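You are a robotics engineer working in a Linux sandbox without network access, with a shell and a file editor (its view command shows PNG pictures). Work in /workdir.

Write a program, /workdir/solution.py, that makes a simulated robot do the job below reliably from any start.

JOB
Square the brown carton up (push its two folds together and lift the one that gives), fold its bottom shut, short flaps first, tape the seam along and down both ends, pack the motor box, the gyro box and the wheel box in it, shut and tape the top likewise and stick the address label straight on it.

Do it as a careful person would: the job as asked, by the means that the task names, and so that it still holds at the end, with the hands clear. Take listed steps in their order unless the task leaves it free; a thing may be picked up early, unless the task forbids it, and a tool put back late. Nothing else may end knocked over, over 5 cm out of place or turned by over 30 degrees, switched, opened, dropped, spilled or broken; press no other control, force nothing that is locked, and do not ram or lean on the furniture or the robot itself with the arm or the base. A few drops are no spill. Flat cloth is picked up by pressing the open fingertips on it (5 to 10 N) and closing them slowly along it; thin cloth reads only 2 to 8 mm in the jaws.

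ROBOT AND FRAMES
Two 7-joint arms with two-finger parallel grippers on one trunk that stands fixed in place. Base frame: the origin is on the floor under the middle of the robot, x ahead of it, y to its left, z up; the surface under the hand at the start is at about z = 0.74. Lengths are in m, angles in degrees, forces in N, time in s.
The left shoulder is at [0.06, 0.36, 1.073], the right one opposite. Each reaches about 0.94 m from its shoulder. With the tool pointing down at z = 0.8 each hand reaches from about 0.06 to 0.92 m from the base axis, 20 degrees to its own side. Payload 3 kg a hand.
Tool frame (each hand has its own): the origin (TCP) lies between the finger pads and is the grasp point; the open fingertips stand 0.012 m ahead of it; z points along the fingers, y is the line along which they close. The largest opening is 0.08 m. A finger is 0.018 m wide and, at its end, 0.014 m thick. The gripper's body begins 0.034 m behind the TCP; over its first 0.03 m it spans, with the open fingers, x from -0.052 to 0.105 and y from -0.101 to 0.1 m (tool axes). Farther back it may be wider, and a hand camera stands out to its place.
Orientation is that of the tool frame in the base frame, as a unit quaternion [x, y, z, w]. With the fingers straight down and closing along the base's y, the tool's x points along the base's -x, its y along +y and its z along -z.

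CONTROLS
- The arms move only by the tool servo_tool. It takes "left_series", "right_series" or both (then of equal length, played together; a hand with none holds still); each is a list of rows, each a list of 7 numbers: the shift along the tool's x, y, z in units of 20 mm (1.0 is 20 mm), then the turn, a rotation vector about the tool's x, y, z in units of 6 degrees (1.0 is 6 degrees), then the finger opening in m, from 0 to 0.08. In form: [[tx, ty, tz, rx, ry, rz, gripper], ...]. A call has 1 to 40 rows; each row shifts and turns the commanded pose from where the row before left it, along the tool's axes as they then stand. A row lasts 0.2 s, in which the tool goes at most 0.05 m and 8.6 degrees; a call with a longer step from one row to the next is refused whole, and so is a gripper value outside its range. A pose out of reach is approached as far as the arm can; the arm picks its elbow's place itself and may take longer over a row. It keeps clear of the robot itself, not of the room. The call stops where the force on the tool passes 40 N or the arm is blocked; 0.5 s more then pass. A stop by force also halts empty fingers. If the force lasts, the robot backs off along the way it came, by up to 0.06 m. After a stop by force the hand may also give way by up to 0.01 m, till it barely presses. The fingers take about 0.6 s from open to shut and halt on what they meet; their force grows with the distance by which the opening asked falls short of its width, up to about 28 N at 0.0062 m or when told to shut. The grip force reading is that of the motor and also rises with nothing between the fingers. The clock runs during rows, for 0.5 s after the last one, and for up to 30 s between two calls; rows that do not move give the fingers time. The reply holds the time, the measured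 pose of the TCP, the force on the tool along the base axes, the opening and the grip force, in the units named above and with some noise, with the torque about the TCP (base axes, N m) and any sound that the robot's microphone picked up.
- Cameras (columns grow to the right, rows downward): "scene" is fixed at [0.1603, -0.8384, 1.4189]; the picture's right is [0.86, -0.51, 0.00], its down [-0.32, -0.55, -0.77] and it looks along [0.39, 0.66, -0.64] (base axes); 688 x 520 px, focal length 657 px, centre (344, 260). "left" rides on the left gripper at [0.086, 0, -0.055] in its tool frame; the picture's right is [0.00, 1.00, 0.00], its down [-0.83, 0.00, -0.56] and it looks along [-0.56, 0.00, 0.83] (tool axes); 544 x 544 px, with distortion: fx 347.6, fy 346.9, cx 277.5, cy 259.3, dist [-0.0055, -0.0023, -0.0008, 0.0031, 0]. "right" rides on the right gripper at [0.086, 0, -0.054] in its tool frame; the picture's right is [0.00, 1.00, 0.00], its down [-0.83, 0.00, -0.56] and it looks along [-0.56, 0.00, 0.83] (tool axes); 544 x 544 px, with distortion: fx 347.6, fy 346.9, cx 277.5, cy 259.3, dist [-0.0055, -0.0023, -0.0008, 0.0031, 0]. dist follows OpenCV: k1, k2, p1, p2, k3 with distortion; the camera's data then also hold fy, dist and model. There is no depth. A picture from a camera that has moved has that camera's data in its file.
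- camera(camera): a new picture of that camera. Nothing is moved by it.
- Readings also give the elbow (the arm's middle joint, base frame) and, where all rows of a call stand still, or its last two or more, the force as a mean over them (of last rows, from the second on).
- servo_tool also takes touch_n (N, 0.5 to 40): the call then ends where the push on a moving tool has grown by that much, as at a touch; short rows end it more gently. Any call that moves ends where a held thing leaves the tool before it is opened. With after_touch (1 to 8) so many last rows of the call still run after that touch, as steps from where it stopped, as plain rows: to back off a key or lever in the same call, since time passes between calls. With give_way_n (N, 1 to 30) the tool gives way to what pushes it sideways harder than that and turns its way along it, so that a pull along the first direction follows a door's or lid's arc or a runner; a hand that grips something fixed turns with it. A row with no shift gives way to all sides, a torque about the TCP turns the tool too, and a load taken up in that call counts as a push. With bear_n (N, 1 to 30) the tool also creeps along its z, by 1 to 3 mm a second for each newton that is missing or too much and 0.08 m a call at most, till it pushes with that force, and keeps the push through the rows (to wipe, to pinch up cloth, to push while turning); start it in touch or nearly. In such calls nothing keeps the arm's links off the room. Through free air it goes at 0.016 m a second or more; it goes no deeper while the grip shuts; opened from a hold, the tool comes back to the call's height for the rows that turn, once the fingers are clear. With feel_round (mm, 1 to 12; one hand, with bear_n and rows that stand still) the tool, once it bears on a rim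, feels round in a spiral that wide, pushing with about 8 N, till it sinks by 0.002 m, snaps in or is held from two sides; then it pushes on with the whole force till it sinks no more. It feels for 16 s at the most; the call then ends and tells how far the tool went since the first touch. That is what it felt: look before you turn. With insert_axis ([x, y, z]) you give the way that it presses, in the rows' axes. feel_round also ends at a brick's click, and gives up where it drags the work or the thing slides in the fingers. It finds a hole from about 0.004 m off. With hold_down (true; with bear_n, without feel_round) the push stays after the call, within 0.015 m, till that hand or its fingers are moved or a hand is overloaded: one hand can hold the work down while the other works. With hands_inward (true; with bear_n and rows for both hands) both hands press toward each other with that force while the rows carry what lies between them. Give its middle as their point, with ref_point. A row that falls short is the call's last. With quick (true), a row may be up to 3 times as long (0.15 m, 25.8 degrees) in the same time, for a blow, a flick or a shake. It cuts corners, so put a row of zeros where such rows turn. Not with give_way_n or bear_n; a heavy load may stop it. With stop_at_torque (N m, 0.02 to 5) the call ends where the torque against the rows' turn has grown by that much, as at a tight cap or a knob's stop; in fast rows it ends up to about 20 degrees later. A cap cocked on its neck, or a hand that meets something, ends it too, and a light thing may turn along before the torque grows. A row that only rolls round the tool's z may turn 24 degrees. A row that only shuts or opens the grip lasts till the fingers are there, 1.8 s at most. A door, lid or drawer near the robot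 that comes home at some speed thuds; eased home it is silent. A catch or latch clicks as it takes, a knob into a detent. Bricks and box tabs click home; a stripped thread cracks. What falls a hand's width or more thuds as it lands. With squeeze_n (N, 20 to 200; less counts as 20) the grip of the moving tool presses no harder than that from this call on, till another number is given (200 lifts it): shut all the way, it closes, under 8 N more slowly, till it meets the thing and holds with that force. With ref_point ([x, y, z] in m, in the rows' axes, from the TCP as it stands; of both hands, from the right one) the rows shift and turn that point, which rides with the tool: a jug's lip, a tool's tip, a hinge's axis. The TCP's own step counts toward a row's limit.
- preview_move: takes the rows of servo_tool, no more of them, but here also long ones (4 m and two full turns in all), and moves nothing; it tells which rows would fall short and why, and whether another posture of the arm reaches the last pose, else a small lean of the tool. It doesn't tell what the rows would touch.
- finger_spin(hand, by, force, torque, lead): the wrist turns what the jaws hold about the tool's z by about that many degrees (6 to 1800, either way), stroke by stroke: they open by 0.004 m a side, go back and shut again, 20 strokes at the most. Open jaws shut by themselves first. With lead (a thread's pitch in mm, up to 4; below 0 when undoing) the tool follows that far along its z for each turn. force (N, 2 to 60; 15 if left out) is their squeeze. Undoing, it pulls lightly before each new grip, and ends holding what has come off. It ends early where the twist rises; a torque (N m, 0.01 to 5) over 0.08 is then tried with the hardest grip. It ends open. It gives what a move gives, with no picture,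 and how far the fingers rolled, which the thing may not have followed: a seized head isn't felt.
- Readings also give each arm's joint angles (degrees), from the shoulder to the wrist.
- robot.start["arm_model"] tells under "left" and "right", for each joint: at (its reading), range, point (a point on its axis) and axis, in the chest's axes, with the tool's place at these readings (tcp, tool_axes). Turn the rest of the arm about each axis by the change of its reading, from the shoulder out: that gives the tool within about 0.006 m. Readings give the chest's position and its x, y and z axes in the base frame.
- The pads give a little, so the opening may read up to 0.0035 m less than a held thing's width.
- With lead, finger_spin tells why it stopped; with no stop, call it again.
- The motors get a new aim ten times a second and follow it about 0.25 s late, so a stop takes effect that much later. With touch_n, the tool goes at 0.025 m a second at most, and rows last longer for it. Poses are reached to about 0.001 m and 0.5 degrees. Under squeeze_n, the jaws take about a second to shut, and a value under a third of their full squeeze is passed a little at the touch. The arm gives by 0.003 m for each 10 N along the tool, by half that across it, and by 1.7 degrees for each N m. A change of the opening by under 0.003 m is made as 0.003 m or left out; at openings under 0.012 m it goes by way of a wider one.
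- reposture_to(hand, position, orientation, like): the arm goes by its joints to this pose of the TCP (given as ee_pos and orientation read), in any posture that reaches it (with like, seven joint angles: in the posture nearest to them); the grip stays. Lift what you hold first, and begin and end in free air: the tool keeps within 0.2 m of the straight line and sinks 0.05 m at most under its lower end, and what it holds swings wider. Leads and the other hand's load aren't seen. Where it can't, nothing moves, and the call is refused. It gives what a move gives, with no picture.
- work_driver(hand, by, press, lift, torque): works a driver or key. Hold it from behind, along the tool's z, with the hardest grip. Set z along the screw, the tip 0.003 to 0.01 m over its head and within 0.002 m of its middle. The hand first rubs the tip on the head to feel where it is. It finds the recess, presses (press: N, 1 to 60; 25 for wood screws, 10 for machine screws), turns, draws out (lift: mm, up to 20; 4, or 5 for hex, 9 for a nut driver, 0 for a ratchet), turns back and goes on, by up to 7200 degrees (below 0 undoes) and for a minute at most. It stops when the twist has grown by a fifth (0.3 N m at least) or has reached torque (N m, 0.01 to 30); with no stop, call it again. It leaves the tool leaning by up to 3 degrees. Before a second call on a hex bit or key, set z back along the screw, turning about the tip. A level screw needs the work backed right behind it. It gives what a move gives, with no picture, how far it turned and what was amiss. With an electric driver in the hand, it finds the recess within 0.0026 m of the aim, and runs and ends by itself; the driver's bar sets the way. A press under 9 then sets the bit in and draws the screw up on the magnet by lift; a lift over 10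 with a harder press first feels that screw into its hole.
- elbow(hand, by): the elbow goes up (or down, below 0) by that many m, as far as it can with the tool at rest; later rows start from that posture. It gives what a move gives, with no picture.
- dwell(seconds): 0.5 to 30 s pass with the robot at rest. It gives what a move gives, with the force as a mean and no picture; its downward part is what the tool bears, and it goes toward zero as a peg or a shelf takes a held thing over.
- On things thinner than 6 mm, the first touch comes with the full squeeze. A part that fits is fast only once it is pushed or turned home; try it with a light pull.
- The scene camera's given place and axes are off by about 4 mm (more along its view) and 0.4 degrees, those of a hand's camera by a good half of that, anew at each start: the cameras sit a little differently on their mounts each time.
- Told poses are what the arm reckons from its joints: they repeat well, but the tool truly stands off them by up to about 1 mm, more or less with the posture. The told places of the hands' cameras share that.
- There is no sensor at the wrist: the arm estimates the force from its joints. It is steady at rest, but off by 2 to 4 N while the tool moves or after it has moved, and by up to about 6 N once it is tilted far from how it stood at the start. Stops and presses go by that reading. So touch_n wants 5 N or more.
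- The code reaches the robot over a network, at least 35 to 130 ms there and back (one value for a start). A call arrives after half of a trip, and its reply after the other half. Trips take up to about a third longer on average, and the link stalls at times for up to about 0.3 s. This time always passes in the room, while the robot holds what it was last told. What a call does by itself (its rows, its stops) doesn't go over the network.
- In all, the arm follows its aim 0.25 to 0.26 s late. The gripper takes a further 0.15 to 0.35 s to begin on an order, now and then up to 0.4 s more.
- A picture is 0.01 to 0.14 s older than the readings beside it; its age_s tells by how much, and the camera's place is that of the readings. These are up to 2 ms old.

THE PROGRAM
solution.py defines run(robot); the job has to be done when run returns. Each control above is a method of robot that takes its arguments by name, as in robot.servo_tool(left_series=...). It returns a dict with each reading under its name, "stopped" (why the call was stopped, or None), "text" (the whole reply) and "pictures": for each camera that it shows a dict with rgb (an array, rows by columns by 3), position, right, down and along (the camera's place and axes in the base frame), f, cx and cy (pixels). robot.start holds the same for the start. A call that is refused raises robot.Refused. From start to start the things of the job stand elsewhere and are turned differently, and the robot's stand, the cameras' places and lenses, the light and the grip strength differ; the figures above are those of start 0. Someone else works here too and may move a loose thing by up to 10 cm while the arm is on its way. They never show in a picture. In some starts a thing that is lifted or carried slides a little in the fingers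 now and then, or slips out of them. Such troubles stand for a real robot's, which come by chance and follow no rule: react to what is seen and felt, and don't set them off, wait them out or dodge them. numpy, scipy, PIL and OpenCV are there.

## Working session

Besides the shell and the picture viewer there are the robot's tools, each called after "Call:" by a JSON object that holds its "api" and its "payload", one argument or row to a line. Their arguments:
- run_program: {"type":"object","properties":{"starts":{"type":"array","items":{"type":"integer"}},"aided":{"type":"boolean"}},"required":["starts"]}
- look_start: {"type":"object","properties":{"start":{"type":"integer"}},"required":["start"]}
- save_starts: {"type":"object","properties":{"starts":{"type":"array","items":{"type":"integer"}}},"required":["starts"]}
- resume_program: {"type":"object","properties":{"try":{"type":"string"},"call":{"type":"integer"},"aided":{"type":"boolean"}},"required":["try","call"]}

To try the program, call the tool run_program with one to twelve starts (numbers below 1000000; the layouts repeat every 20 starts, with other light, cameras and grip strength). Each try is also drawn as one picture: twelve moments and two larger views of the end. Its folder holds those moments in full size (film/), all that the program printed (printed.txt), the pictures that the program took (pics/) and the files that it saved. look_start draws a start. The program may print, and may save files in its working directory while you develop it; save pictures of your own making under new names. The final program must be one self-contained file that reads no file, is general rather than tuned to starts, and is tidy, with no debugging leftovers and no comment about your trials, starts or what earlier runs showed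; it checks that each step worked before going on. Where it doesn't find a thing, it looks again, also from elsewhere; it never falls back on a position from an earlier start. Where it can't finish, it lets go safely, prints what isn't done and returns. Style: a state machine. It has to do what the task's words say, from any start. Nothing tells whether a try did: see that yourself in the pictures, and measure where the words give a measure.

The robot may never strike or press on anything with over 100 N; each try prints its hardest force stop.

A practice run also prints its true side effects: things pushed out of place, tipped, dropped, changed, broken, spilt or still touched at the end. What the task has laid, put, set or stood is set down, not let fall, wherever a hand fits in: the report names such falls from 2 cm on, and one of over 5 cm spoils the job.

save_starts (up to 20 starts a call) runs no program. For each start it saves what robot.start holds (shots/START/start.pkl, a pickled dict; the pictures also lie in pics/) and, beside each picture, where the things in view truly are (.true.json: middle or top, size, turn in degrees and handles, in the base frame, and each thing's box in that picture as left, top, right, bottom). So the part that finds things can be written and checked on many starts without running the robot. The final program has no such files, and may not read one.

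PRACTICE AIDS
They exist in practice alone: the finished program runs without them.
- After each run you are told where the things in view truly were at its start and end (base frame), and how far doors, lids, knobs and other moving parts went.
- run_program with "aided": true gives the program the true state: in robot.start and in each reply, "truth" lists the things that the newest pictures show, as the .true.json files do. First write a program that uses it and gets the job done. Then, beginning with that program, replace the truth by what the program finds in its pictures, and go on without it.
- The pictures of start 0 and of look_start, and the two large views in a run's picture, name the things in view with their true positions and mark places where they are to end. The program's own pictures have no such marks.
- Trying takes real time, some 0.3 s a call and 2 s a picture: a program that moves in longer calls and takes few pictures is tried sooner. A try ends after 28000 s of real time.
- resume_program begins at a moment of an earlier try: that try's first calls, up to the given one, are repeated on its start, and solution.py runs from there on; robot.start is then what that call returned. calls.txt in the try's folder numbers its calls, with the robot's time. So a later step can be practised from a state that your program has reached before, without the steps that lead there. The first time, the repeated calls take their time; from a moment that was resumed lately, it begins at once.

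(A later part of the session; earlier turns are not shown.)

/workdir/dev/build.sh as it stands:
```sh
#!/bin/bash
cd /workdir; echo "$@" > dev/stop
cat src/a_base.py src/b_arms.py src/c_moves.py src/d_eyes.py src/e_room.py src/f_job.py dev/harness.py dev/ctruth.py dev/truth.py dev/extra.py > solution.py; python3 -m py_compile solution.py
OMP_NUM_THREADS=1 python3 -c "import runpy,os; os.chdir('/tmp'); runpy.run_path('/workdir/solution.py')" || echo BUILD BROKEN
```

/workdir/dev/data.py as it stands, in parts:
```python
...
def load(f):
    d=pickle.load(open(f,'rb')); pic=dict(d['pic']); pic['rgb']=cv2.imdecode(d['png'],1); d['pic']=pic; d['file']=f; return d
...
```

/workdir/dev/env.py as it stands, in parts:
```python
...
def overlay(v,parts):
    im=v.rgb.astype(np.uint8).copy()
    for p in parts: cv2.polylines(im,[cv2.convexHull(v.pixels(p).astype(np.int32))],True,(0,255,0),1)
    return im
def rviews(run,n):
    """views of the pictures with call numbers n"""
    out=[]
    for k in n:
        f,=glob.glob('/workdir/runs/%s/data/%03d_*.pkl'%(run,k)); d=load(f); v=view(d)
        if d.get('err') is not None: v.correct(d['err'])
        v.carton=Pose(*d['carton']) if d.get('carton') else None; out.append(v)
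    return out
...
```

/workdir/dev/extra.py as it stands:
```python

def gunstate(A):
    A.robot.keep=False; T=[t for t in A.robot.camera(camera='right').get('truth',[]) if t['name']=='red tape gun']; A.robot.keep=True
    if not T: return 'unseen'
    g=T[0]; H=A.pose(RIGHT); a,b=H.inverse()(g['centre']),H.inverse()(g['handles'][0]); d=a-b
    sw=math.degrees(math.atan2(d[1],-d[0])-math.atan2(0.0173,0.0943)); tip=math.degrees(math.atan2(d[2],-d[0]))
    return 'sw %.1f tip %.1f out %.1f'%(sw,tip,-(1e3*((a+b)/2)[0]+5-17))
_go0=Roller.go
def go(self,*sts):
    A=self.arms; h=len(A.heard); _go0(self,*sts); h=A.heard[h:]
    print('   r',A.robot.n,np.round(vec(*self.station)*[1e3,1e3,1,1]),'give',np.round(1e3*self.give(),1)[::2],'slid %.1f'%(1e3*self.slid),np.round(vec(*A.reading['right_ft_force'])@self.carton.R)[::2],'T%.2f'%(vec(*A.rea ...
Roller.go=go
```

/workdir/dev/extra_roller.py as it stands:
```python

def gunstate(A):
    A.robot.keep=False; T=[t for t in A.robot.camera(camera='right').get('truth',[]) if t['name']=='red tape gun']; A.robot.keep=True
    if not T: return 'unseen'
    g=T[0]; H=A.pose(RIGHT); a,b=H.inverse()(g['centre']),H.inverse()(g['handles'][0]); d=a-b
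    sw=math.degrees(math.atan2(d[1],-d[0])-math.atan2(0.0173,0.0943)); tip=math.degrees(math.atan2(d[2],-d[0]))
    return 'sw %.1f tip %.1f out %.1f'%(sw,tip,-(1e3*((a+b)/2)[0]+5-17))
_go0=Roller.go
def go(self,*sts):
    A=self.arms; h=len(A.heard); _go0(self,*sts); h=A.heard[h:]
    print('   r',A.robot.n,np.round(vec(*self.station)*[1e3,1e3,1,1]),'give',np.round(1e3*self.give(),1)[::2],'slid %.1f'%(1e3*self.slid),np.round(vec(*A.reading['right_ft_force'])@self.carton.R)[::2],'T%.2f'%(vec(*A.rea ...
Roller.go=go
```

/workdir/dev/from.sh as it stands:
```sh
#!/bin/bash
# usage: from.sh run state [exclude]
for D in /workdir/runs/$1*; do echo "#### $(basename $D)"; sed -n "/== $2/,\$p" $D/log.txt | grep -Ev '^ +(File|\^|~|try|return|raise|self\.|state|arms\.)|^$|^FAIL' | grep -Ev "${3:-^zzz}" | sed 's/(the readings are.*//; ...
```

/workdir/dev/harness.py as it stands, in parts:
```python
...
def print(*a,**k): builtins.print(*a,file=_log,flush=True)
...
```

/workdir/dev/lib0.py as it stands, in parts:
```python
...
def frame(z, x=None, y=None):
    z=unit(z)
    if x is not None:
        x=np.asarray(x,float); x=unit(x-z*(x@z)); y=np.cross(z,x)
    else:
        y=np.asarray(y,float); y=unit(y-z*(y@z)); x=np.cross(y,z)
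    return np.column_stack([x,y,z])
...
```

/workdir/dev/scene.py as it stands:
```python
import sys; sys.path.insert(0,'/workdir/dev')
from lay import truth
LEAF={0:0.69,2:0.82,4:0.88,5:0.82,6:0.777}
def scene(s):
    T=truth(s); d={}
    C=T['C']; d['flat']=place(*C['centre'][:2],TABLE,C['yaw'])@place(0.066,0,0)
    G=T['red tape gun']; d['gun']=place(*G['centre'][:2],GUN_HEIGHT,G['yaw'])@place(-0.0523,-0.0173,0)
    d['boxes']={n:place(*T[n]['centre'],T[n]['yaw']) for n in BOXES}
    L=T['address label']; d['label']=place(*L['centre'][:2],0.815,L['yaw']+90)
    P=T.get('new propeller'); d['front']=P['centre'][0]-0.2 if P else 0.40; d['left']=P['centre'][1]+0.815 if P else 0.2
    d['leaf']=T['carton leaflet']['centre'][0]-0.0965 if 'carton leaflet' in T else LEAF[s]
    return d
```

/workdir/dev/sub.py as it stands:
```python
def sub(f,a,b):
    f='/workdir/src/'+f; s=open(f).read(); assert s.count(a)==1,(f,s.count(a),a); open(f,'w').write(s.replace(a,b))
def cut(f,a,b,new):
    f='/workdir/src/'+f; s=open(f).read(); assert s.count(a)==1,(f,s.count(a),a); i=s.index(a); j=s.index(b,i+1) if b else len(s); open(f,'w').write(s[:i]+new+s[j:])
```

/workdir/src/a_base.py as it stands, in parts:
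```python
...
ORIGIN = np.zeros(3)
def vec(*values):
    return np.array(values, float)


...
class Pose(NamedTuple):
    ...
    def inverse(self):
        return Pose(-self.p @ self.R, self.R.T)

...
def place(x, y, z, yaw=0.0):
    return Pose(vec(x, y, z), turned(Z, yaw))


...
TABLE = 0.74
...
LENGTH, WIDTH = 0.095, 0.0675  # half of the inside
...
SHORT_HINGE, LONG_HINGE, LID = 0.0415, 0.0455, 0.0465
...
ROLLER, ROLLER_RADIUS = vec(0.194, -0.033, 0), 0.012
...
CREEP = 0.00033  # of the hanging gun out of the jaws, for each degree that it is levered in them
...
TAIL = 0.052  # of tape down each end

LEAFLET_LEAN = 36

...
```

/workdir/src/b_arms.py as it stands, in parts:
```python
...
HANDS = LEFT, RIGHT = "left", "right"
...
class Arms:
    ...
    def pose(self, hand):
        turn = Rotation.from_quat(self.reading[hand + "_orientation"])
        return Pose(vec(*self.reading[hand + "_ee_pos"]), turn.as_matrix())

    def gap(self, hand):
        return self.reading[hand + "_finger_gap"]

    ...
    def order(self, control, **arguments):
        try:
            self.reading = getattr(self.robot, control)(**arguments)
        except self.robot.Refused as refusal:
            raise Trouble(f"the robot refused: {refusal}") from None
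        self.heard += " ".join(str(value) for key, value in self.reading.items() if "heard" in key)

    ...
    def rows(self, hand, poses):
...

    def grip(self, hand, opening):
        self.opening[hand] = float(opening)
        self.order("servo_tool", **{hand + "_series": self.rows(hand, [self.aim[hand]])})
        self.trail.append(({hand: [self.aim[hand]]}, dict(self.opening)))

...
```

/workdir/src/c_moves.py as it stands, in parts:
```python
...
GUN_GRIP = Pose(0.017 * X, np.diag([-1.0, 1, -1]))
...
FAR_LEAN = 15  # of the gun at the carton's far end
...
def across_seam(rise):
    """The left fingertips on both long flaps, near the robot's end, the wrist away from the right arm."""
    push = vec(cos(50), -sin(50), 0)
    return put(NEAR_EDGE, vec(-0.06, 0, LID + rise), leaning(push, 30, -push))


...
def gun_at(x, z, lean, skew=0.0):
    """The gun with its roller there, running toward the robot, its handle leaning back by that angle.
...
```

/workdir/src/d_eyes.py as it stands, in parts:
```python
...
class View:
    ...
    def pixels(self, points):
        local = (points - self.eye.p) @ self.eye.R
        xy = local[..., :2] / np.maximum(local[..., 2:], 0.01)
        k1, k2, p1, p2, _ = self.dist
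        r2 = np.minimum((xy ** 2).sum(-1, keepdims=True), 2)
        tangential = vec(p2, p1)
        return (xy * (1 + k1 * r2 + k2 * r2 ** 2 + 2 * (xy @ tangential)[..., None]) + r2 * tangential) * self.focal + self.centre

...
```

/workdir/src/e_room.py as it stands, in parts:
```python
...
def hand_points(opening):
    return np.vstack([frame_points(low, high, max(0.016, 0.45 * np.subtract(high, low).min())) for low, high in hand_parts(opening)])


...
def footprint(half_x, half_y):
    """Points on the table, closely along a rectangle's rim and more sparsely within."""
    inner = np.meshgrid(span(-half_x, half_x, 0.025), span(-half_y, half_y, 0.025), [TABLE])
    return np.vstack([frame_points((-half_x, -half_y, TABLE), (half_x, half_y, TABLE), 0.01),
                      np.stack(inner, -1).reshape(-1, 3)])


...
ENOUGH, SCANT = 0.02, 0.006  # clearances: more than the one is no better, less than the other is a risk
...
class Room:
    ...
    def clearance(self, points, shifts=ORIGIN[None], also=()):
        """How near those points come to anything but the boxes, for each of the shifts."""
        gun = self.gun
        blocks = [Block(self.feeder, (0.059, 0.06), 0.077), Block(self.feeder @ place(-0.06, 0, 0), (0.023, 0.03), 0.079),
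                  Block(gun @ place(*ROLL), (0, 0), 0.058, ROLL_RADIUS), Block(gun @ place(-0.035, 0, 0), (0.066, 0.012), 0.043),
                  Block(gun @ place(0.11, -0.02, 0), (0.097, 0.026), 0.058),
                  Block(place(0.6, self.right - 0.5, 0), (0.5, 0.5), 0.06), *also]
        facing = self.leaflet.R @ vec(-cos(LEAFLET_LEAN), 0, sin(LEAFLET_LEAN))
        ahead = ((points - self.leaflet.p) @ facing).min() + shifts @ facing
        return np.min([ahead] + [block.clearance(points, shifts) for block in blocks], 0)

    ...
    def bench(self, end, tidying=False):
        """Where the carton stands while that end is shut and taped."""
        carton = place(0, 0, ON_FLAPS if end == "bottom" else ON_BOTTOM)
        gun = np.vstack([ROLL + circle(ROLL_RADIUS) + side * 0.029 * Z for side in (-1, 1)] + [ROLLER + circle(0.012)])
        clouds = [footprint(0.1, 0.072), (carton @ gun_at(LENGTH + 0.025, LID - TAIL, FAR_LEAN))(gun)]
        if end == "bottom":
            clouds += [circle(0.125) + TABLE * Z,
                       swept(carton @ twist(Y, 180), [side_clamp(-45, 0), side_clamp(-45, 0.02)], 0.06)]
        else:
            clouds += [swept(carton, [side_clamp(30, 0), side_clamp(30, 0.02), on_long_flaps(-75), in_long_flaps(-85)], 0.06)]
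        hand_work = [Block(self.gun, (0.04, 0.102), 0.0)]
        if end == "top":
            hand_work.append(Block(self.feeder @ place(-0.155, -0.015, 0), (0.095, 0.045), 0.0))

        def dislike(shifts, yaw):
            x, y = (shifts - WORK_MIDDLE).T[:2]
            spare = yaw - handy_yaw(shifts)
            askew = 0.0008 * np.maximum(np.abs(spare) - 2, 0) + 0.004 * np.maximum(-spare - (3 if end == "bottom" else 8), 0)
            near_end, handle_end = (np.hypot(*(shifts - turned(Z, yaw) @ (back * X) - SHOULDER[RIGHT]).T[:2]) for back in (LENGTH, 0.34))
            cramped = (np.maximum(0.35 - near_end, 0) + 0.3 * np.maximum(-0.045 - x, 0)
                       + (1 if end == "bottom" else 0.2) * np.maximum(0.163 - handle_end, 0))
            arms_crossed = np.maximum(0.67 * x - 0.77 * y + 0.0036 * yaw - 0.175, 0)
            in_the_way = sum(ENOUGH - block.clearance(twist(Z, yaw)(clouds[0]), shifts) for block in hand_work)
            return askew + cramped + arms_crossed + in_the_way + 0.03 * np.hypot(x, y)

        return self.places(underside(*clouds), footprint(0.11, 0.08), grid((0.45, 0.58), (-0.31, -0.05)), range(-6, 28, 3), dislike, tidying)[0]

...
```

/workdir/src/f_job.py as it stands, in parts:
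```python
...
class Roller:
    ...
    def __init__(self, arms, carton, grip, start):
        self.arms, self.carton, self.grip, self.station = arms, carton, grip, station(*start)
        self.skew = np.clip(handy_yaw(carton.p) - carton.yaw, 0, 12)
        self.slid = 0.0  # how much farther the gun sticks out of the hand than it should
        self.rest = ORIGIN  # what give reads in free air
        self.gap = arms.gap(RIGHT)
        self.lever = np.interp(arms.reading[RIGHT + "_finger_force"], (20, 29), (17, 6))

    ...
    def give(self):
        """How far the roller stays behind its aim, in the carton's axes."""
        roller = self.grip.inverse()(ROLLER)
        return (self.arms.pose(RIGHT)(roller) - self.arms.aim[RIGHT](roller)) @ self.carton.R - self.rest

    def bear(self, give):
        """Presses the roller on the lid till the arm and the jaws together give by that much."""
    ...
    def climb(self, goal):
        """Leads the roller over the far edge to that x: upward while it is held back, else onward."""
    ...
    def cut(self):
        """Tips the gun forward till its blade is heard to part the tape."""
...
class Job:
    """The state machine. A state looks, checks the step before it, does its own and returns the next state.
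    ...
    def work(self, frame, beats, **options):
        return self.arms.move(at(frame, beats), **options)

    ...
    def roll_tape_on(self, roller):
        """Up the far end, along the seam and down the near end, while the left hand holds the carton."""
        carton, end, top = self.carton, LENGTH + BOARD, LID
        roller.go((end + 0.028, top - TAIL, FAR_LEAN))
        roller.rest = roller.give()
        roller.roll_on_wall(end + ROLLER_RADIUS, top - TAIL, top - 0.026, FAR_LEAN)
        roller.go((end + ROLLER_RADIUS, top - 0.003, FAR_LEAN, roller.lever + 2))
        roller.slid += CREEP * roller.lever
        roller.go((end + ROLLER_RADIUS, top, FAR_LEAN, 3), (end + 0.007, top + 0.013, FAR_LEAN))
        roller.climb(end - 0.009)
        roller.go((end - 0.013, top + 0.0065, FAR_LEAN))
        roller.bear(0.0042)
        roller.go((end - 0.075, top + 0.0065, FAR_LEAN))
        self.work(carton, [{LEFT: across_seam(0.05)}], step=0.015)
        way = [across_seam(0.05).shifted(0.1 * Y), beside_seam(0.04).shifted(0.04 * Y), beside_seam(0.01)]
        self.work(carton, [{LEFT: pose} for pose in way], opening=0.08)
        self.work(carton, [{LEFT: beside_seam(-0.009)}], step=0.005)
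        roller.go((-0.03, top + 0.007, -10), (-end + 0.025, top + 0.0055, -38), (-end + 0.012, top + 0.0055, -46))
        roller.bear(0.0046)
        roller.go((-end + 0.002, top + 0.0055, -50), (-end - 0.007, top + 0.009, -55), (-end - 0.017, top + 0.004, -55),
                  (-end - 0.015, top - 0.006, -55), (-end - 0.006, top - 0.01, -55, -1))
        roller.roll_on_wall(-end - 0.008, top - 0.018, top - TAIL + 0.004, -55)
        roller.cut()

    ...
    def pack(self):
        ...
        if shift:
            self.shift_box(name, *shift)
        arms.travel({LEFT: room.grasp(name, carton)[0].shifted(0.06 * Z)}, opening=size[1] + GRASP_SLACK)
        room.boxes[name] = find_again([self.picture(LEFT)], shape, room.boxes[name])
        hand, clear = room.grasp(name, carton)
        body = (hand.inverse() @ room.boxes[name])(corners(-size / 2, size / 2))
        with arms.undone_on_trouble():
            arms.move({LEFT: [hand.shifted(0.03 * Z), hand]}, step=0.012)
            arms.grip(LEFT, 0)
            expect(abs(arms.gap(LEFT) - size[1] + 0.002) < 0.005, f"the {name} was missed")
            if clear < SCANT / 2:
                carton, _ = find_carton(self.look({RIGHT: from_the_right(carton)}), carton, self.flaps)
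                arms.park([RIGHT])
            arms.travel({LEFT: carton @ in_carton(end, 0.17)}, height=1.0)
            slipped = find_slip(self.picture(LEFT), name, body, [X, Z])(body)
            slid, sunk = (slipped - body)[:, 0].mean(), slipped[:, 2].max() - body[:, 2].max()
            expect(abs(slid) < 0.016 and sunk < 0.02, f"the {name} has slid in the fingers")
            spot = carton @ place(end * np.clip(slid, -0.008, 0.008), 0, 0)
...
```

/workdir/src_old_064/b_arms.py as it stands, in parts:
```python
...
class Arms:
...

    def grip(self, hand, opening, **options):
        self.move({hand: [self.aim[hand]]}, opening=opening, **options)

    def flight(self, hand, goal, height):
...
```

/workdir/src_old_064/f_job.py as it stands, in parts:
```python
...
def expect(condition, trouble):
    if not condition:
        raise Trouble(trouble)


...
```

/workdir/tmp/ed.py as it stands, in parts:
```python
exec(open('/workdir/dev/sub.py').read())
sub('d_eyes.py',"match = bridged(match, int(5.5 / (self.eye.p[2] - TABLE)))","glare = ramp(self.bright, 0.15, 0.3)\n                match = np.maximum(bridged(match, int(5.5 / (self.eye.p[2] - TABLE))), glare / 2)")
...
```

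View /workdir/tmp/m.png

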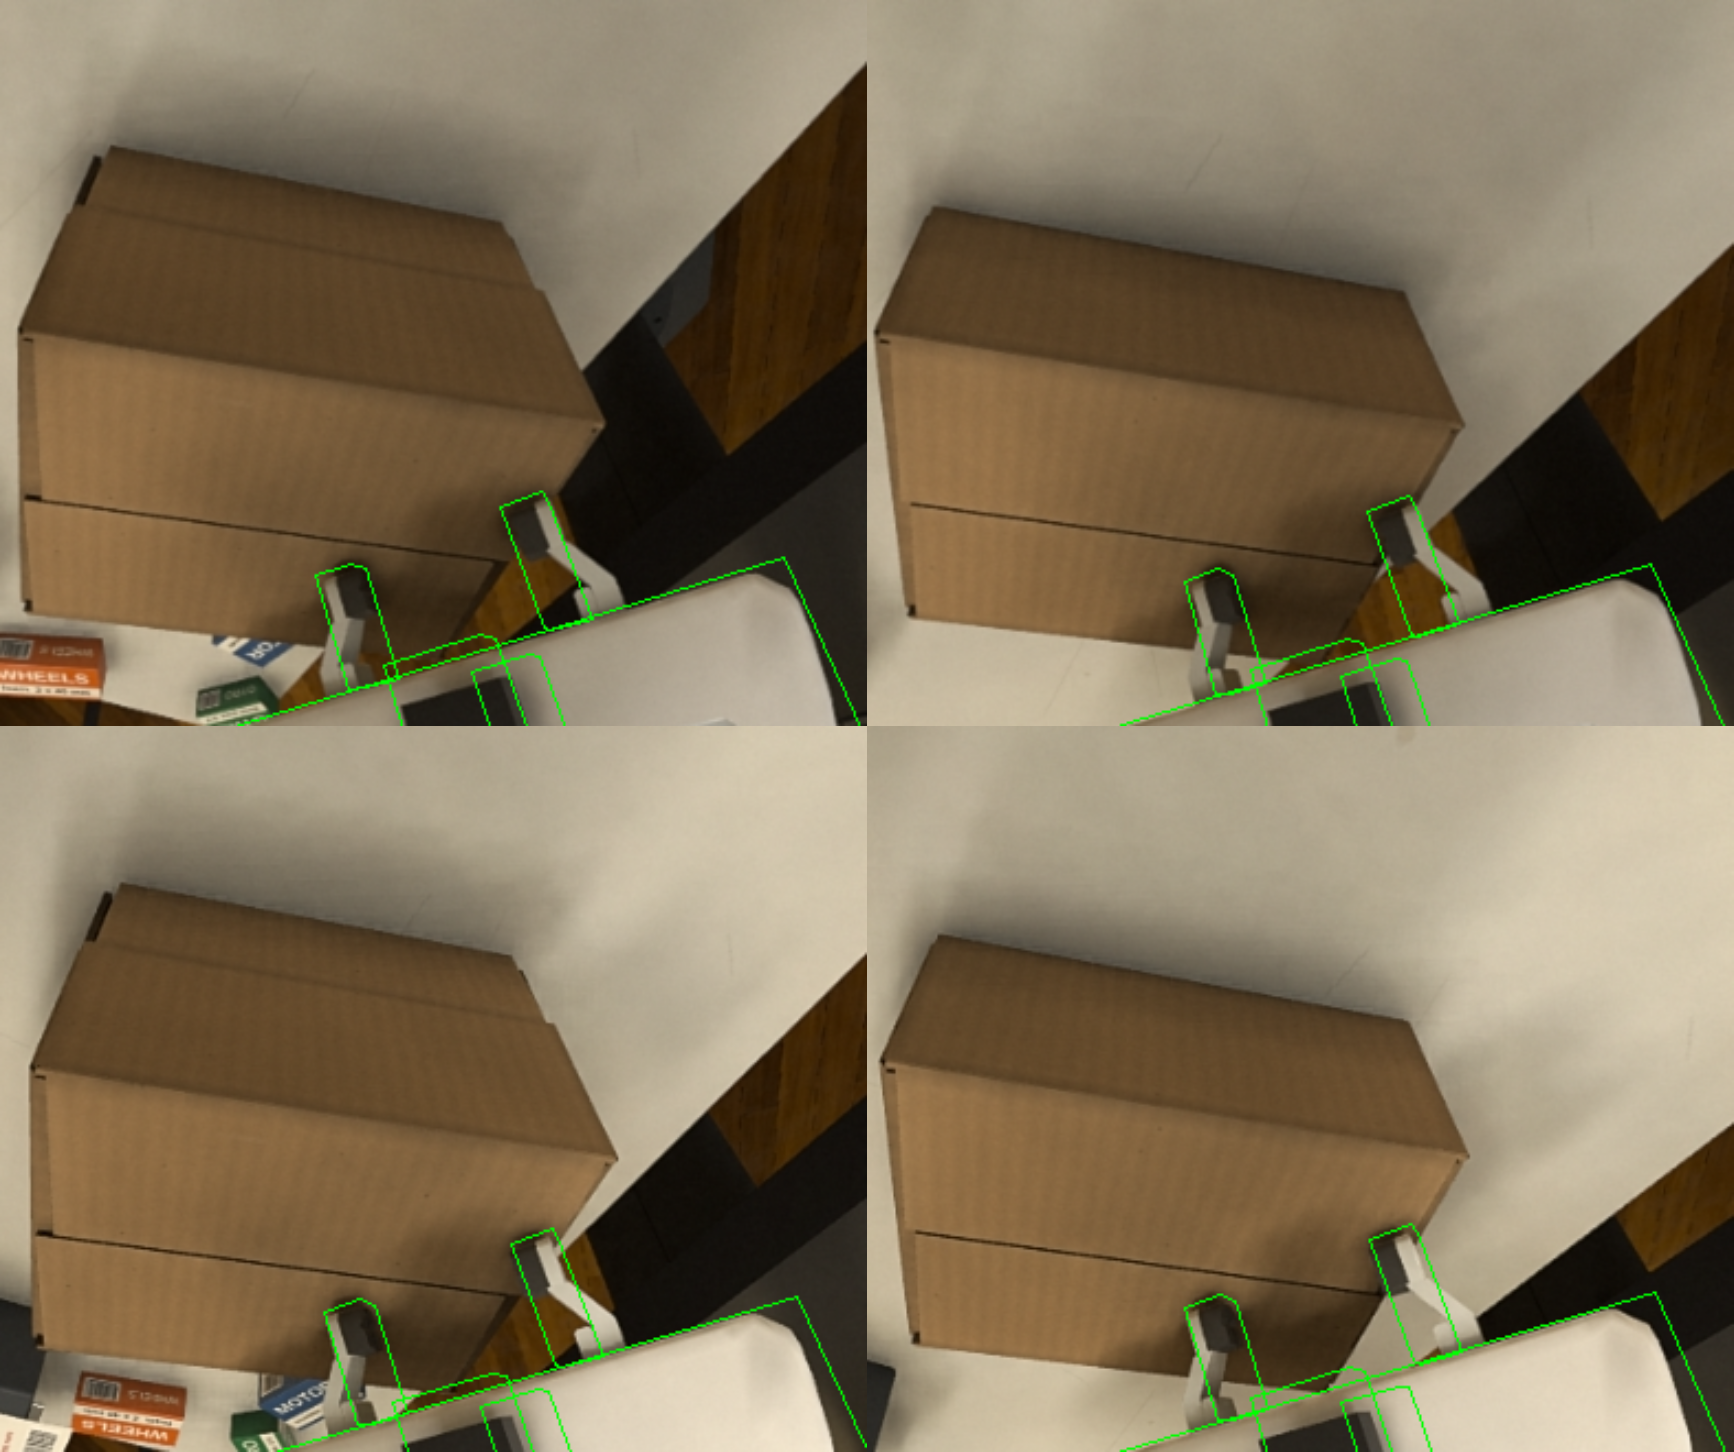

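```bash
cd /workdir; python3 - <<'E'
exec(open('/workdir/dev/env.py').read())
ims=[]
for run,pat in(('100_start63','*_right'),('100_start70','*_right')):
    T=[pickle.load(open(f,'rb'))['T'].get('carton leaflet') for f in sorted(glob.glob('/workdir/runs/%s/data/*.pkl'%run))[:6]]; t=[x for x in T if x][0]
    F=place(*t['centre'],t['yaw']+90); board=F(np.array([[s*0.0965,y,s*0.1325] for s in(-1,1) for y in(-0.21,0.21)]))
    cand=[]
    for f in sorted(glob.glob('/workdir/runs/%s/data/*.pkl'%run))[:26]:
        if 'scene' in f: continue
        v,=rviews(run,[int(f.split('/')[-1][:3])]); px=v.pixels(board); ok=((px>5)&(px<540)).all(1)&((board-v.eye.p)@v.eye.R[:,2]>0.05)
        cand.append((ok[2:].sum()*2+ok[:2].sum(),f,v))
    cand.sort(key=lambda c:-c[0])
    for c in cand[:2]: print(c[:2]); ims.append(overlay(c[2],[board]))
    import json
    j=json.load(open('/workdir/runs/%s/pics/000_scene.json'%run)); im=cv2.imread('/workdir/runs/%s/pics/000_scene.png'%run)[...,::-1].copy()
    L=(board-vec(*j['position']))@np.column_stack([j['right'],j['down'],j['along']]); px=L[:,:2]/L[:,2:]*j['f']+[j['cx'],j['cy']]
    cv2.polylines(im,[cv2.convexHull(px.astype(np.int32))],True,(0,255,0),1); ims.append(cv2.copyMakeBorder(im,0,24,0,0,0))
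cv2.imwrite('tmp/m.png',np.vstack([np.hstack(ims[:3]),np.hstack(ims[3:])])[...,::-1])
E
```

```text
(np.int64(4), '/workdir/runs/100_start63/data/011_survey_right.pkl')
(np.int64(4), '/workdir/runs/100_start63/data/132_turn_to_bench_right.pkl')
(np.int64(4), '/workdir/runs/100_start70/data/011_survey_right.pkl')
(np.int64(4), '/workdir/runs/100_start70/data/136_turn_to_bench_right.pkl')
```

View /workdir/tmp/m.png

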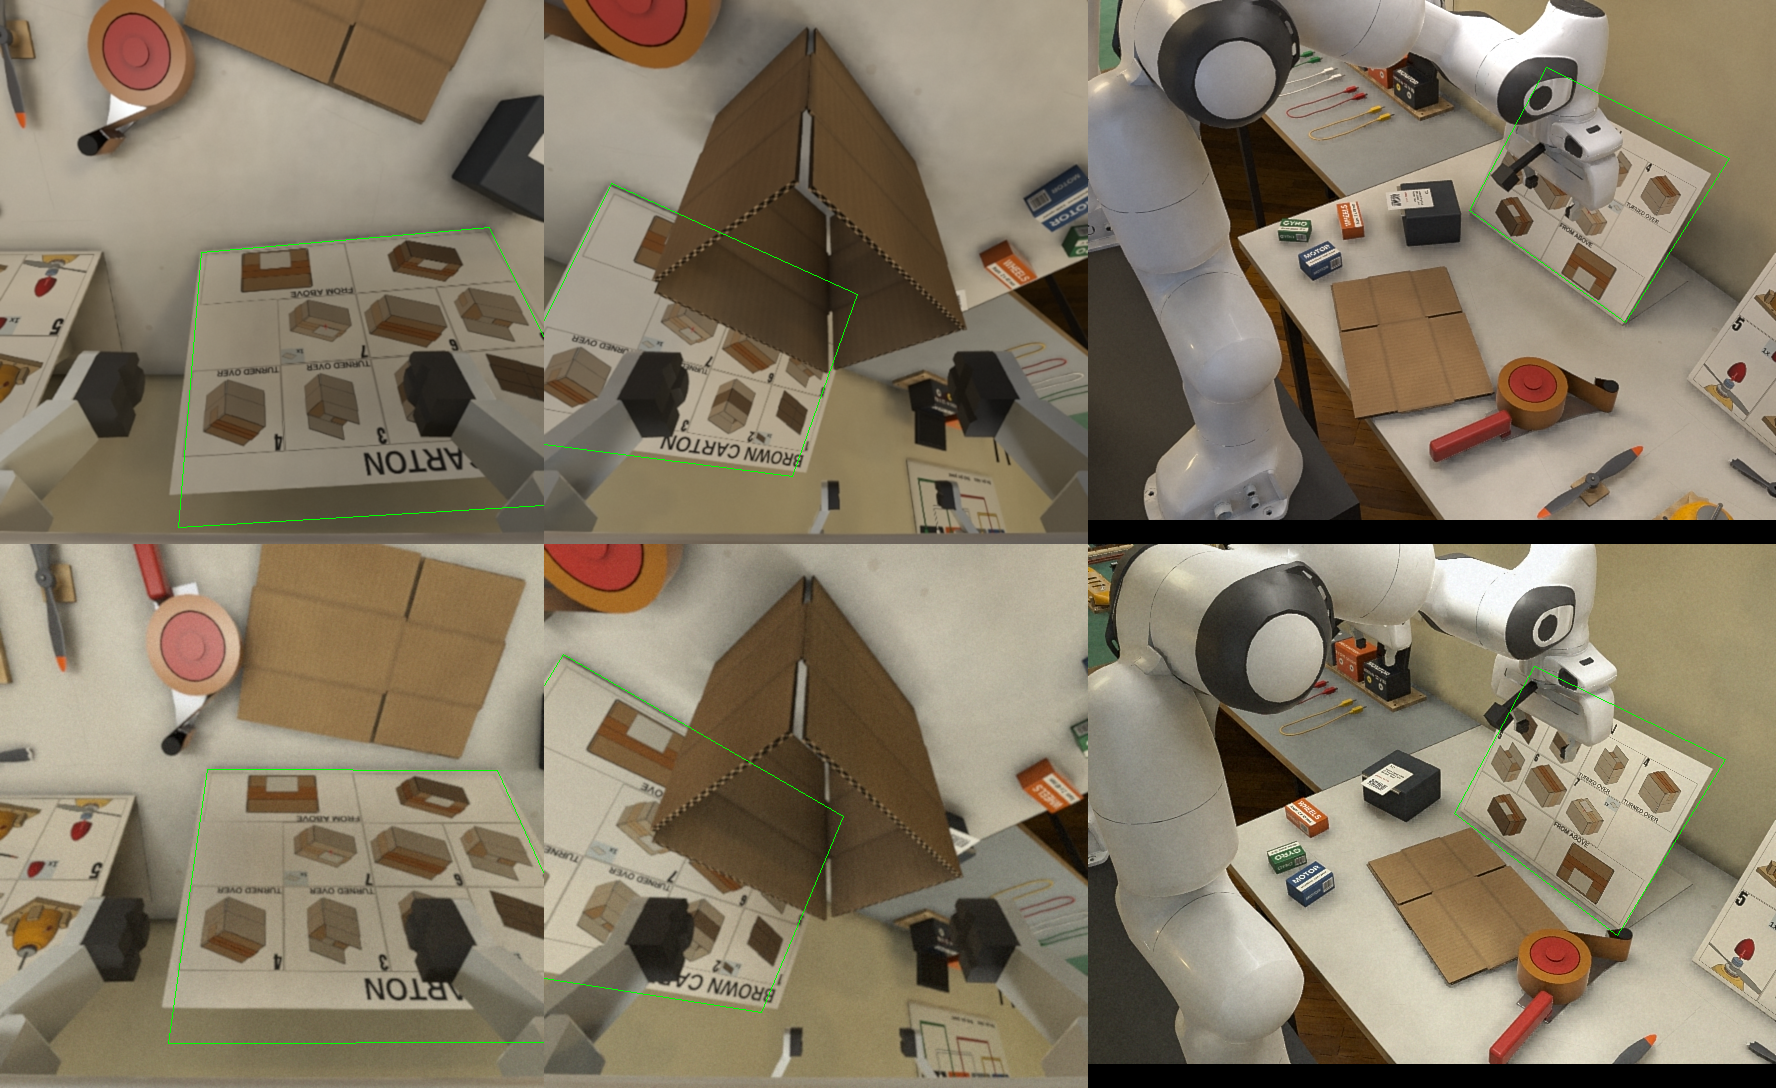

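```bash
cd /workdir; python3 - <<'E'
exec(open('/workdir/dev/env.py').read())
for run,t,obs in(('100_start63',([0.802,-0.236,0.873],-85),[(11,-0.21,(171,494)),(132,0.21,(264,472))]),('100_start70',([0.779,-0.232,0.873],-90),[(11,-0.21,(163,1006-544)),(136,0.21,(778-544,1008-544))])):
    F=place(*t[0],t[1]+90); V={n:rviews(run,[n])[0] for n,_,_ in obs}
    r=least_squares(lambda q:np.concatenate([V[n].pixels(F(np.array([[q[0]-0.0965,y,q[1]-0.1325]])))[0]-px for n,y,px in obs]),[0.19,0.265],x_scale=0.01)
    print(r.x,math.degrees(math.atan2(*r.x)),r.fun)
E
```

```text
[0.149 0.263] 29.481625851204786 [-0.943 -0.133 -0.907 -0.235]
[0.148 0.263] 29.355203801618433 [ 0.259  0.384  0.773 -0.322]
```

```bash
cd /workdir; python3 - <<'E'
exec(open('/workdir/dev/sub.py').read())
sub('a_base.py','LEAFLET_LEAN = 36','LEAFLET_LEAN, LEAFLET_TOP = 29.5, TABLE + 0.265')
sub('e_room.py',"""        clouds = [footprint(0.1, 0.072), (carton @ gun_at(LENGTH + 0.025, LID - TAIL, FAR_LEAN))(gun)]
""","""        gun = np.vstack([gun, GUN_GRIP(hand_points(0.022))])
        clouds = [footprint(0.1, 0.072), (carton @ gun_at(LENGTH + 0.028, LID - TAIL, FAR_LEAN))(gun)]
""")
sub('e_room.py',"ahead = ((points - self.leaflet.p) @ facing).min() + shifts @ facing","ahead = ((points[points[:, 2] < LEAFLET_TOP + ENOUGH] - self.leaflet.p) @ facing).min(initial=1) + shifts @ facing")
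E
for L in 15 5; do sed -i "s/^FAR_LEAN = [0-9]*/FAR_LEAN = $L/" src/c_moves.py; echo L=$L; (OMP_NUM_THREADS=1 python3 tmp/plan.py 0 1 3 9 > tmp/p1 & OMP_NUM_THREADS=1 python3 tmp/plan.py 10 13 14 15 > tmp/p2; wait); cat tmp/p1 tmp/p2; done
```

```text
L=15
 0  b 0.51 -0.27 27(10) d161 c14 t 0.50 -0.31  0( 7) d112 c14 | grasp 19 19 20  [wh d73 t15 h10 o54 l18] 6s
 1  b 0.51 -0.28 27( 9) d165 c18 t 0.50 -0.30  0( 8) d117 c6 | grasp 19 20 19  [wh d0 t-30 h20 o54 l0] 6s
 3  b 0.51 -0.20 12(15) d148 c9 t 0.48 -0.25 15(15) d94 c4 | grasp 19 20 20  [wh d0 t30 h15 o54 l0] 6s
 9  b 0.48 -0.05 24(25) d204 c20 t 0.45 -0.08 24(28) d162 c19 | grasp 19 19 19  [wh d41 t-45 h20 o17 l0] 5s
10  b 0.46 -0.09 24(26) d159 c20 t 0.45 -0.15 12(25) d151 c4 | grasp 8 19 20  [mo d50 t75 h15 o44 l0] [gy d40 t0 h20 o34 l0] 10s
13  b 0.49 -0.13 18(21) d164 c17 t 0.45 -0.15 18(25) d124 c20 | grasp 15 19 20  [mo d80 t45 h18 o44 l0] [gy d30 t0 h14 o34 l0] [wh d22 t0 h20 o54 l0] 12s
14  b 0.46 -0.07 27(27) d167 c20 t 0.45 -0.10 18(27) d169 c5 | grasp 19 19 19  [wh d40 t0 h20 o54 l0] 5s
15  b 0.45 -0.08 24(28) d162 c15 t 0.45 -0.16 15(25) d128 c6 | grasp 8 20 20  [wh d20 t45 h14 o54 l0] 5s
L=5
 0  b 0.53 -0.26 24( 8) d164 c20 t 0.49 -0.27 27(12) d142 c19 | grasp 19 19 20  [wh d73 t15 h10 o54 l18] 7s
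 1  b 0.54 -0.27 21( 6) d166 c20 t 0.50 -0.28 27(10) d156 c20 | grasp 19 20 19  [wh d0 t-30 h20 o54 l0] 6s
 3  b 0.52 -0.25 27(10) d163 c20 t 0.53 -0.29  9( 6) d135 c8 | grasp 19 20 20  [wh d0 t30 h15 o54 l0] 6s
 9  b 0.52 -0.05 21(20) d236 c20 t 0.48 -0.06 24(24) d195 c20 | grasp 19 19 19  [wh d61 t-30 h20 o17 l0] 5s
10  b 0.50 -0.14 18(20) d164 c20 t 0.46 -0.12 18(25) d155 c20 | grasp 11 19 20  [mo d57 t-15 h20 o44 l0] [gy d40 t0 h20 o34 l0] 10s
13  b 0.52 -0.17 15(16) d166 c20 t 0.48 -0.17 21(21) d123 c20 | grasp 20 19 20  [mo d54 t30 h20 o44 l0] [wh d22 t0 h20 o54 l0] 9s
14  b 0.50 -0.11 21(21) d177 c20 t 0.46 -0.08 24(26) d168 c20 | grasp 19 19 19  [wh d40 t0 h20 o54 l0] 5s
15  b 0.51 -0.16 15(18) d165 c20 t 0.47 -0.15 15(23) d147 c20 | grasp 19 20 20  [mo d22 t0 h20 o44 l0] [wh d20 t45 h14 o54 l0] 9s
```

```bash
cd /workdir; python3 - <<'E'
exec(open('/workdir/dev/sub.py').read())
sub('b_arms.py',"""    def grip(self, hand, opening):
        self.opening[hand] = float(opening)
        self.order("servo_tool", **{hand + "_series": self.rows(hand, [self.aim[hand]])})""","""    def grip(self, hand, opening, **options):
        self.opening[hand] = float(opening)
        self.order("servo_tool", **{hand + "_series": self.rows(hand, [self.aim[hand]])}, **options)""")
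sub('f_job.py',"""            arms.grip(LEFT, 0)
            expect(abs(arms.gap(LEFT) - size[1]""","""            arms.grip(LEFT, 0, squeeze_n=BOX_SQUEEZE)
            expect(abs(arms.gap(LEFT) - size[1]""")
sub('c_moves.py',"FAR_LEAN = 5  # of the gun at the carton's far end","BOX_SQUEEZE = 24\nFAR_LEAN = 5  # of the gun at the carton's far end")
cut('f_job.py',"        roller.go((end + ROLLER_RADIUS, top - 0.003, FAR_LEAN","        self.work(carton, [{LEFT: across_seam(0.05)}]","""        roller.go((end + ROLLER_RADIUS, top - 0.003, 10, roller.lever + 2))
        roller.slid += CREEP * roller.lever
        roller.go((end + ROLLER_RADIUS, top, 12, 3), (end + 0.007, top + 0.013, 15))
        roller.climb(end - 0.009)
        roller.go((end - 0.013, top + 0.0065, 15))
        roller.bear(0.0042)
        roller.go((end - 0.075, top + 0.0065, 15))
""")
E
sed -n '/def roll_tape_on/,/def put_gun_back/p' src/f_job.py | head -16; sed -i 's/def grip(self,hand,o):/def grip(self,hand,o,**k):/; s/_grip0(self,hand,o)/_grip0(self,hand,o,**k)/' dev/extra_roller.py; cp dev/extra_roller.py dev/extra.py; dev/build.sh put_gun_back
```

```text
    def roll_tape_on(self, roller):
        """Up the far end, along the seam and down the near end, while the left hand holds the carton."""
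        carton, end, top = self.carton, LENGTH + BOARD, LID
        roller.go((end + 0.028, top - TAIL, FAR_LEAN))
        roller.rest = roller.give()
        roller.roll_on_wall(end + ROLLER_RADIUS, top - TAIL, top - 0.026, FAR_LEAN)
        roller.go((end + ROLLER_RADIUS, top - 0.003, 10, roller.lever + 2))
        roller.slid += CREEP * roller.lever
        roller.go((end + ROLLER_RADIUS, top, 12, 3), (end + 0.007, top + 0.013, 15))
        roller.climb(end - 0.009)
        roller.go((end - 0.013, top + 0.0065, 15))
        roller.bear(0.0042)
        roller.go((end - 0.075, top + 0.0065, 15))
        self.work(carton, [{LEFT: across_seam(0.05)}], step=0.015)
        way = [across_seam(0.05).shifted(0.1 * Y), beside_seam(0.04).shifted(0.04 * Y), beside_seam(0.01)]
        self.work(carton, [{LEFT: pose} for pose in way], opening=0.08)
```

Call:
{"api": "resume_program", "payload": {
  "try": "100_start63",
  "call": 207,
  "aided": true
}}

```text
start 63: the program ran to its end; ended at 491 s after 47 calls; force stops 0; side effects: parcel front bottom is still touched; parcel gun is still touched; picture: runs/102_start63/film.png
truly, at the start (base frame, m): motor box middle [0.349, -0.014, 0.758], turned 5.0 degrees; brown carton inside top [0.376, -0.184, 0.811], turned -111.0 degrees; gyro box middle [0.351, 0.104, 0.753], turned -38.0 degrees; wheel box middle [0.46, 0.068, 0.755], turned 69.0 degrees; address label middle [0.558, -0.007, 0.815], turned -116.0 degrees; red tape gun middle [0.437, -0.499, 0.769], turned -7.0 degrees; brown carton back top flap middle [0.438, -0.352, 0.75], turned to 0.0 degrees (shut 90.0, open 0.0); brown carton right top flap middle [0.425, -0.376, 0.744], turned to -0.0 degrees (shut 90.0, open 0.0); label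 feeder middle [0.592, -0.024, 0.777], turned -116.0 degrees; carton leaflet middle [0.802, -0.236, 0.873], turned -85.0 degrees; brown carton front top flap middle [0.486, -0.225, 0.742], turned to 0.0 degrees (shut 90.0, open 0.0); brown carton left top flap middle [0.492, -0.198, 0.748], turned to 0.0 degrees (shut 90.0, open 0.0); brown carton back wall middle [0.364, -0.324, 0.75], turned to 178.0 degrees (shut 90.0, open 0.0); brown carton right wall middle [0.354, -0.35, 0.744], turned to 2.0 degrees (shut 90.0, open 0.0); brown carton left wall middle [0.422, -0.172, 0.748], turned to 2.0 degrees (shut 90.0, open 0.0); yellow video plug middle [0.747, 0.402, 0.746], turned -90.0 degrees
truly, at the end (base frame, m): brown carton middle [0.526, -0.165, 0.853], turned -161.0 degrees; motor box middle [0.349, -0.014, 0.758], turned 5.0 degrees; brown carton inside top [0.548, -0.231, 0.892], turned -161.0 degrees; brown carton front bottom flap middle [0.536, -0.198, 0.897], turned to 90.4 degrees (shut 90.0, open 0.0); red tape gun middle [0.605, -0.394, 1.121], turned -113.0 degrees; brown carton right bottom flap middle [0.486, -0.253, 0.892], turned to 92.7 degrees (shut 90.0, open 0.0); brown carton back bottom flap middle [0.553, -0.266, 0.897], turned to 90.3 degrees (shut 90.0, open 0.0); brown carton right wall middle [0.453, -0.263, 0.853], turned to 87.2 degrees (shut 90.0, open 0.0); brown carton back wall middle [0.564, -0.298, 0.853], turned to 92.8 degrees (shut 90.0, open 0.0); brown carton right top flap middle [0.453, -0.262, 0.778], turned to 0.0 degrees (shut 90.0, open 0.0); brown carton left top flap middle [0.636, -0.201, 0.778], turned to 0.0 degrees (shut 90.0, open 0.0); brown carton back top flap middle [0.563, -0.298, 0.774], turned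 to 1.4 degrees (shut 90.0, open 0.0); carton leaflet middle [0.802, -0.236, 0.873], turned -85.0 degrees
truly, parts that move: brown carton back top flap turns from 90 (shut) to 0 (open) degrees: 0 at the start, 0 to 2.1 on the way, 1.4 at the end; brown carton right top flap turns from 90 (shut) to 0 (open) degrees: -0 at the start, -0 to -0 on the way, 0 at the end; brown carton front top flap turns from 90 (shut) to 0 (open) degrees: 0 at the start, 0 to 0.5 on the way, 0.5 at the end; brown carton left top flap turns from 90 (shut) to 0 (open) degrees: 0 at the start, 0 to 0 on the way, 0 at the end; brown carton back wall turns from 90 (shut) to 0 (open) degrees: 178 at the start, 92.8 to 178 on the way, 92.8 at the end; brown carton right wall turns from 90 (shut) to 0 (open) degrees: 2 at the start, 2 to 87.2 on the way, 87.2 at the end; brown carton left wall turns from 90 (shut) to 0 (open) degrees: 2 at the start, 2 to 87.1 on the way, 87.1 at the end; brown carton right bottom flap turns from 90 (shut) to 0 (open) degrees: 92.7 at the start, 92.7 to 92.7 on the way, 92.7 at the end
```

```bash
cd /workdir; cut -c1-200 runs/102_start63/log.txt
```

```text
resumed /workdir/runs/100_start63/ck_207_tape.pkl
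   in hand red [-0.  -0.1  1.9] 2.1 q0.82 
   r 212 [126.  -5.   5.   0.] give [0.1 0.1] slid 0.0 [ 0. -2.] T-0.13 21.9 sw 0.3 tip -0.1 out 0.3  
   r 214 [110.  -5.   5.   2.] give [ 6.2 -0.8] slid 0.0 [ 6. -2.] T-1.16 21.9 sw 0.4 tip -0.8 out 0.4  
   r 216 [110.  20.   5.   6.] give [ 7.9 -1.8] slid 0.0 [ 7. -5.] T-1.23 22.7 sw 3.2 tip -0.8 out 0.7 1 
   r 218 [110.  44.  10.   8.] give [ 6.2 -0.5] slid 0.0 [6. 0.] T-1.18 23.5 sw 5.3 tip -0.7 out 0.8 1 
   r 220 [106.  60.  15.   0.] give [0.3 0.2] slid 2.0 [-0. -4.] T-0.30 21.9 sw 0.6 tip -0.1 out 2.3 1 
   r 222 [102.  60.  15.   0.] give [ 0.1 -0.3] slid 2.0 [ 0. -4.] T-0.35 21.9 sw 0.5 tip -0.7 out 2.8  
   r 224 [98. 60. 15.  0.] give [-0.3  0.4] slid 2.0 [ 0. -4.] T-0.15 21.9 sw 0.4 tip -0.7 out 2.4  
   r 226 [94. 60. 15.  0.] give [-0.4 -0.2] slid 2.0 [ 1. -2.] T-0.29 21.9 sw 0.5 tip -0.7 out 2.8  
   r 228 [90. 60. 15.  0.] give [-0.5  0.2] slid 2.0 [-0. -3.] T-0.26 21.9 sw -0.1 tip -0.5 out 2.1  
   r 230 [86. 53. 15.  0.] give [-2.5  4.4] slid 2.0 [1. 5.] T0.16 21.9 sw 0.3 tip -0.3 out 2.5  
   r 232 [24. 53. 15.  0.] give [-3.6  4.3] slid 2.0 [1. 6.] T0.10 21.9 sw -0.2 tip -0.3 out 2.1 2 
   r 237 [-87.  52. -46.   0.] give [3.9 4.7] slid 2.0 [2. 6.] T-1.03 21.9 sw 0.4 tip -1.8 out 2.1 4 
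   r 239 [-105.   36.  -55.   -1.] give [-5.9 -3.6] slid 2.0 [-6. -1.] T0.63 21.9 sw -0.6 tip -1.4 out 2.3 1 
   r 241 [-107.   28.  -55.   -2.] give [-5.8 -3.8] slid 2.0 [-6. -2.] T0.70 21.9 sw -0.7 tip -2.3 out 2.3  
   r 243 [-107.   -1.  -55.   -6.] give [-5.6 -4.2] slid 2.0 [-6. -2.] T0.95 23.0 sw -4.0 tip -2.3 out 2.9 1 
   r 245 [-107.   -5.  -47.   -7.] give [-6.5 -3.6] slid 2.0 [-8. -3.] T0.96 23.5 sw -4.6 tip -2.5 out 2.9  
   r 247 [-107.   -7.  -43.   -8.] give [-6.6 -3.3] slid 2.0 [-6. -3.] T0.90 23.5 sw -5.5 tip -2.4 out 3.4  
   SOUND 249 ['snap']
   r 249 [-107.   -9.  -39.   -8.] give [-7.3 -3.2] slid 2.0 [-7. -2.] T0.76 23.5 sw -5.5 tip -2.7 out 2.8  snap
   roller skew 0 slid 2.0 gap 23.5
   r 251 [-95. 126.   0.   0.] give [0.4 0.5] slid 2.0 [ 1. -1.] T-0.13 21.9 sw -0.4 tip -2.0 out 3.2  
== put_gun_back call 254 t=491
end 254 490.9 not done: ['tape the bottom', 'pack the motor box', 'pack the gyro box', 'pack the wheel box', 'fold the top shut', 'tape the top', 'stick the label on']
```

```bash
cd /workdir; python3 - <<'E'
exec(open('/workdir/dev/sub.py').read())
sub('f_job.py',"        self.rest = ORIGIN  # what give reads in free air\n","")
sub('f_job.py'," @ self.carton.R - self.rest"," @ self.carton.R")
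sub('f_job.py',"        roller.rest = roller.give()\n","")
E
cat > dev/extra_square.py <<'E'
_work=Job.work
def work(self,frame,beats,**o):
    if self.robot.state!='square_up': return _work(self,frame,beats,**o)
    A=self.arms; n=3 if len(beats)>8 and len(beats[0])==2 else 99
    for i in range(0,len(beats),n):
        try: r=_work(self,frame,beats[i:i+n],**o)
        finally:
            self.robot.keep=False; T={t['name'].replace('brown carton','C').strip():t for t in self.robot.camera(camera='left').get('truth',[]) if 'centre' in t}; self.robot.keep=True
            print('  ',self.robot.n,*['%s %s give %s F %s'%(h[0],np.round(1e3*frame.inverse()(A.pose(h).p))[::2],np.round(1e3*(A.pose(h).p-A.aim[h].p)@frame.R,1),np.round(vec(*A.reading[h+'_ft_force'])@frame.R)) for h in HANDS],'lw',T.get('C left wall',{}).get('now'),np.round(1e3*frame.inverse()(T['C']['centre'])) if 'C' in T else '',T['C']['tilt'] if 'C' in T else '')
    return r
Job.work=work
E
cp dev/extra_square.py dev/extra.py; dev/build.sh place_tube survey; dev/from.sh 100_start65 square_up | head -3
```

```text
#### 100_start65
== square_up call 42 t=64
   47 carton at 0.457 -0.164 -105 err  -1.2  -2.8  -0.6 q0.79
```

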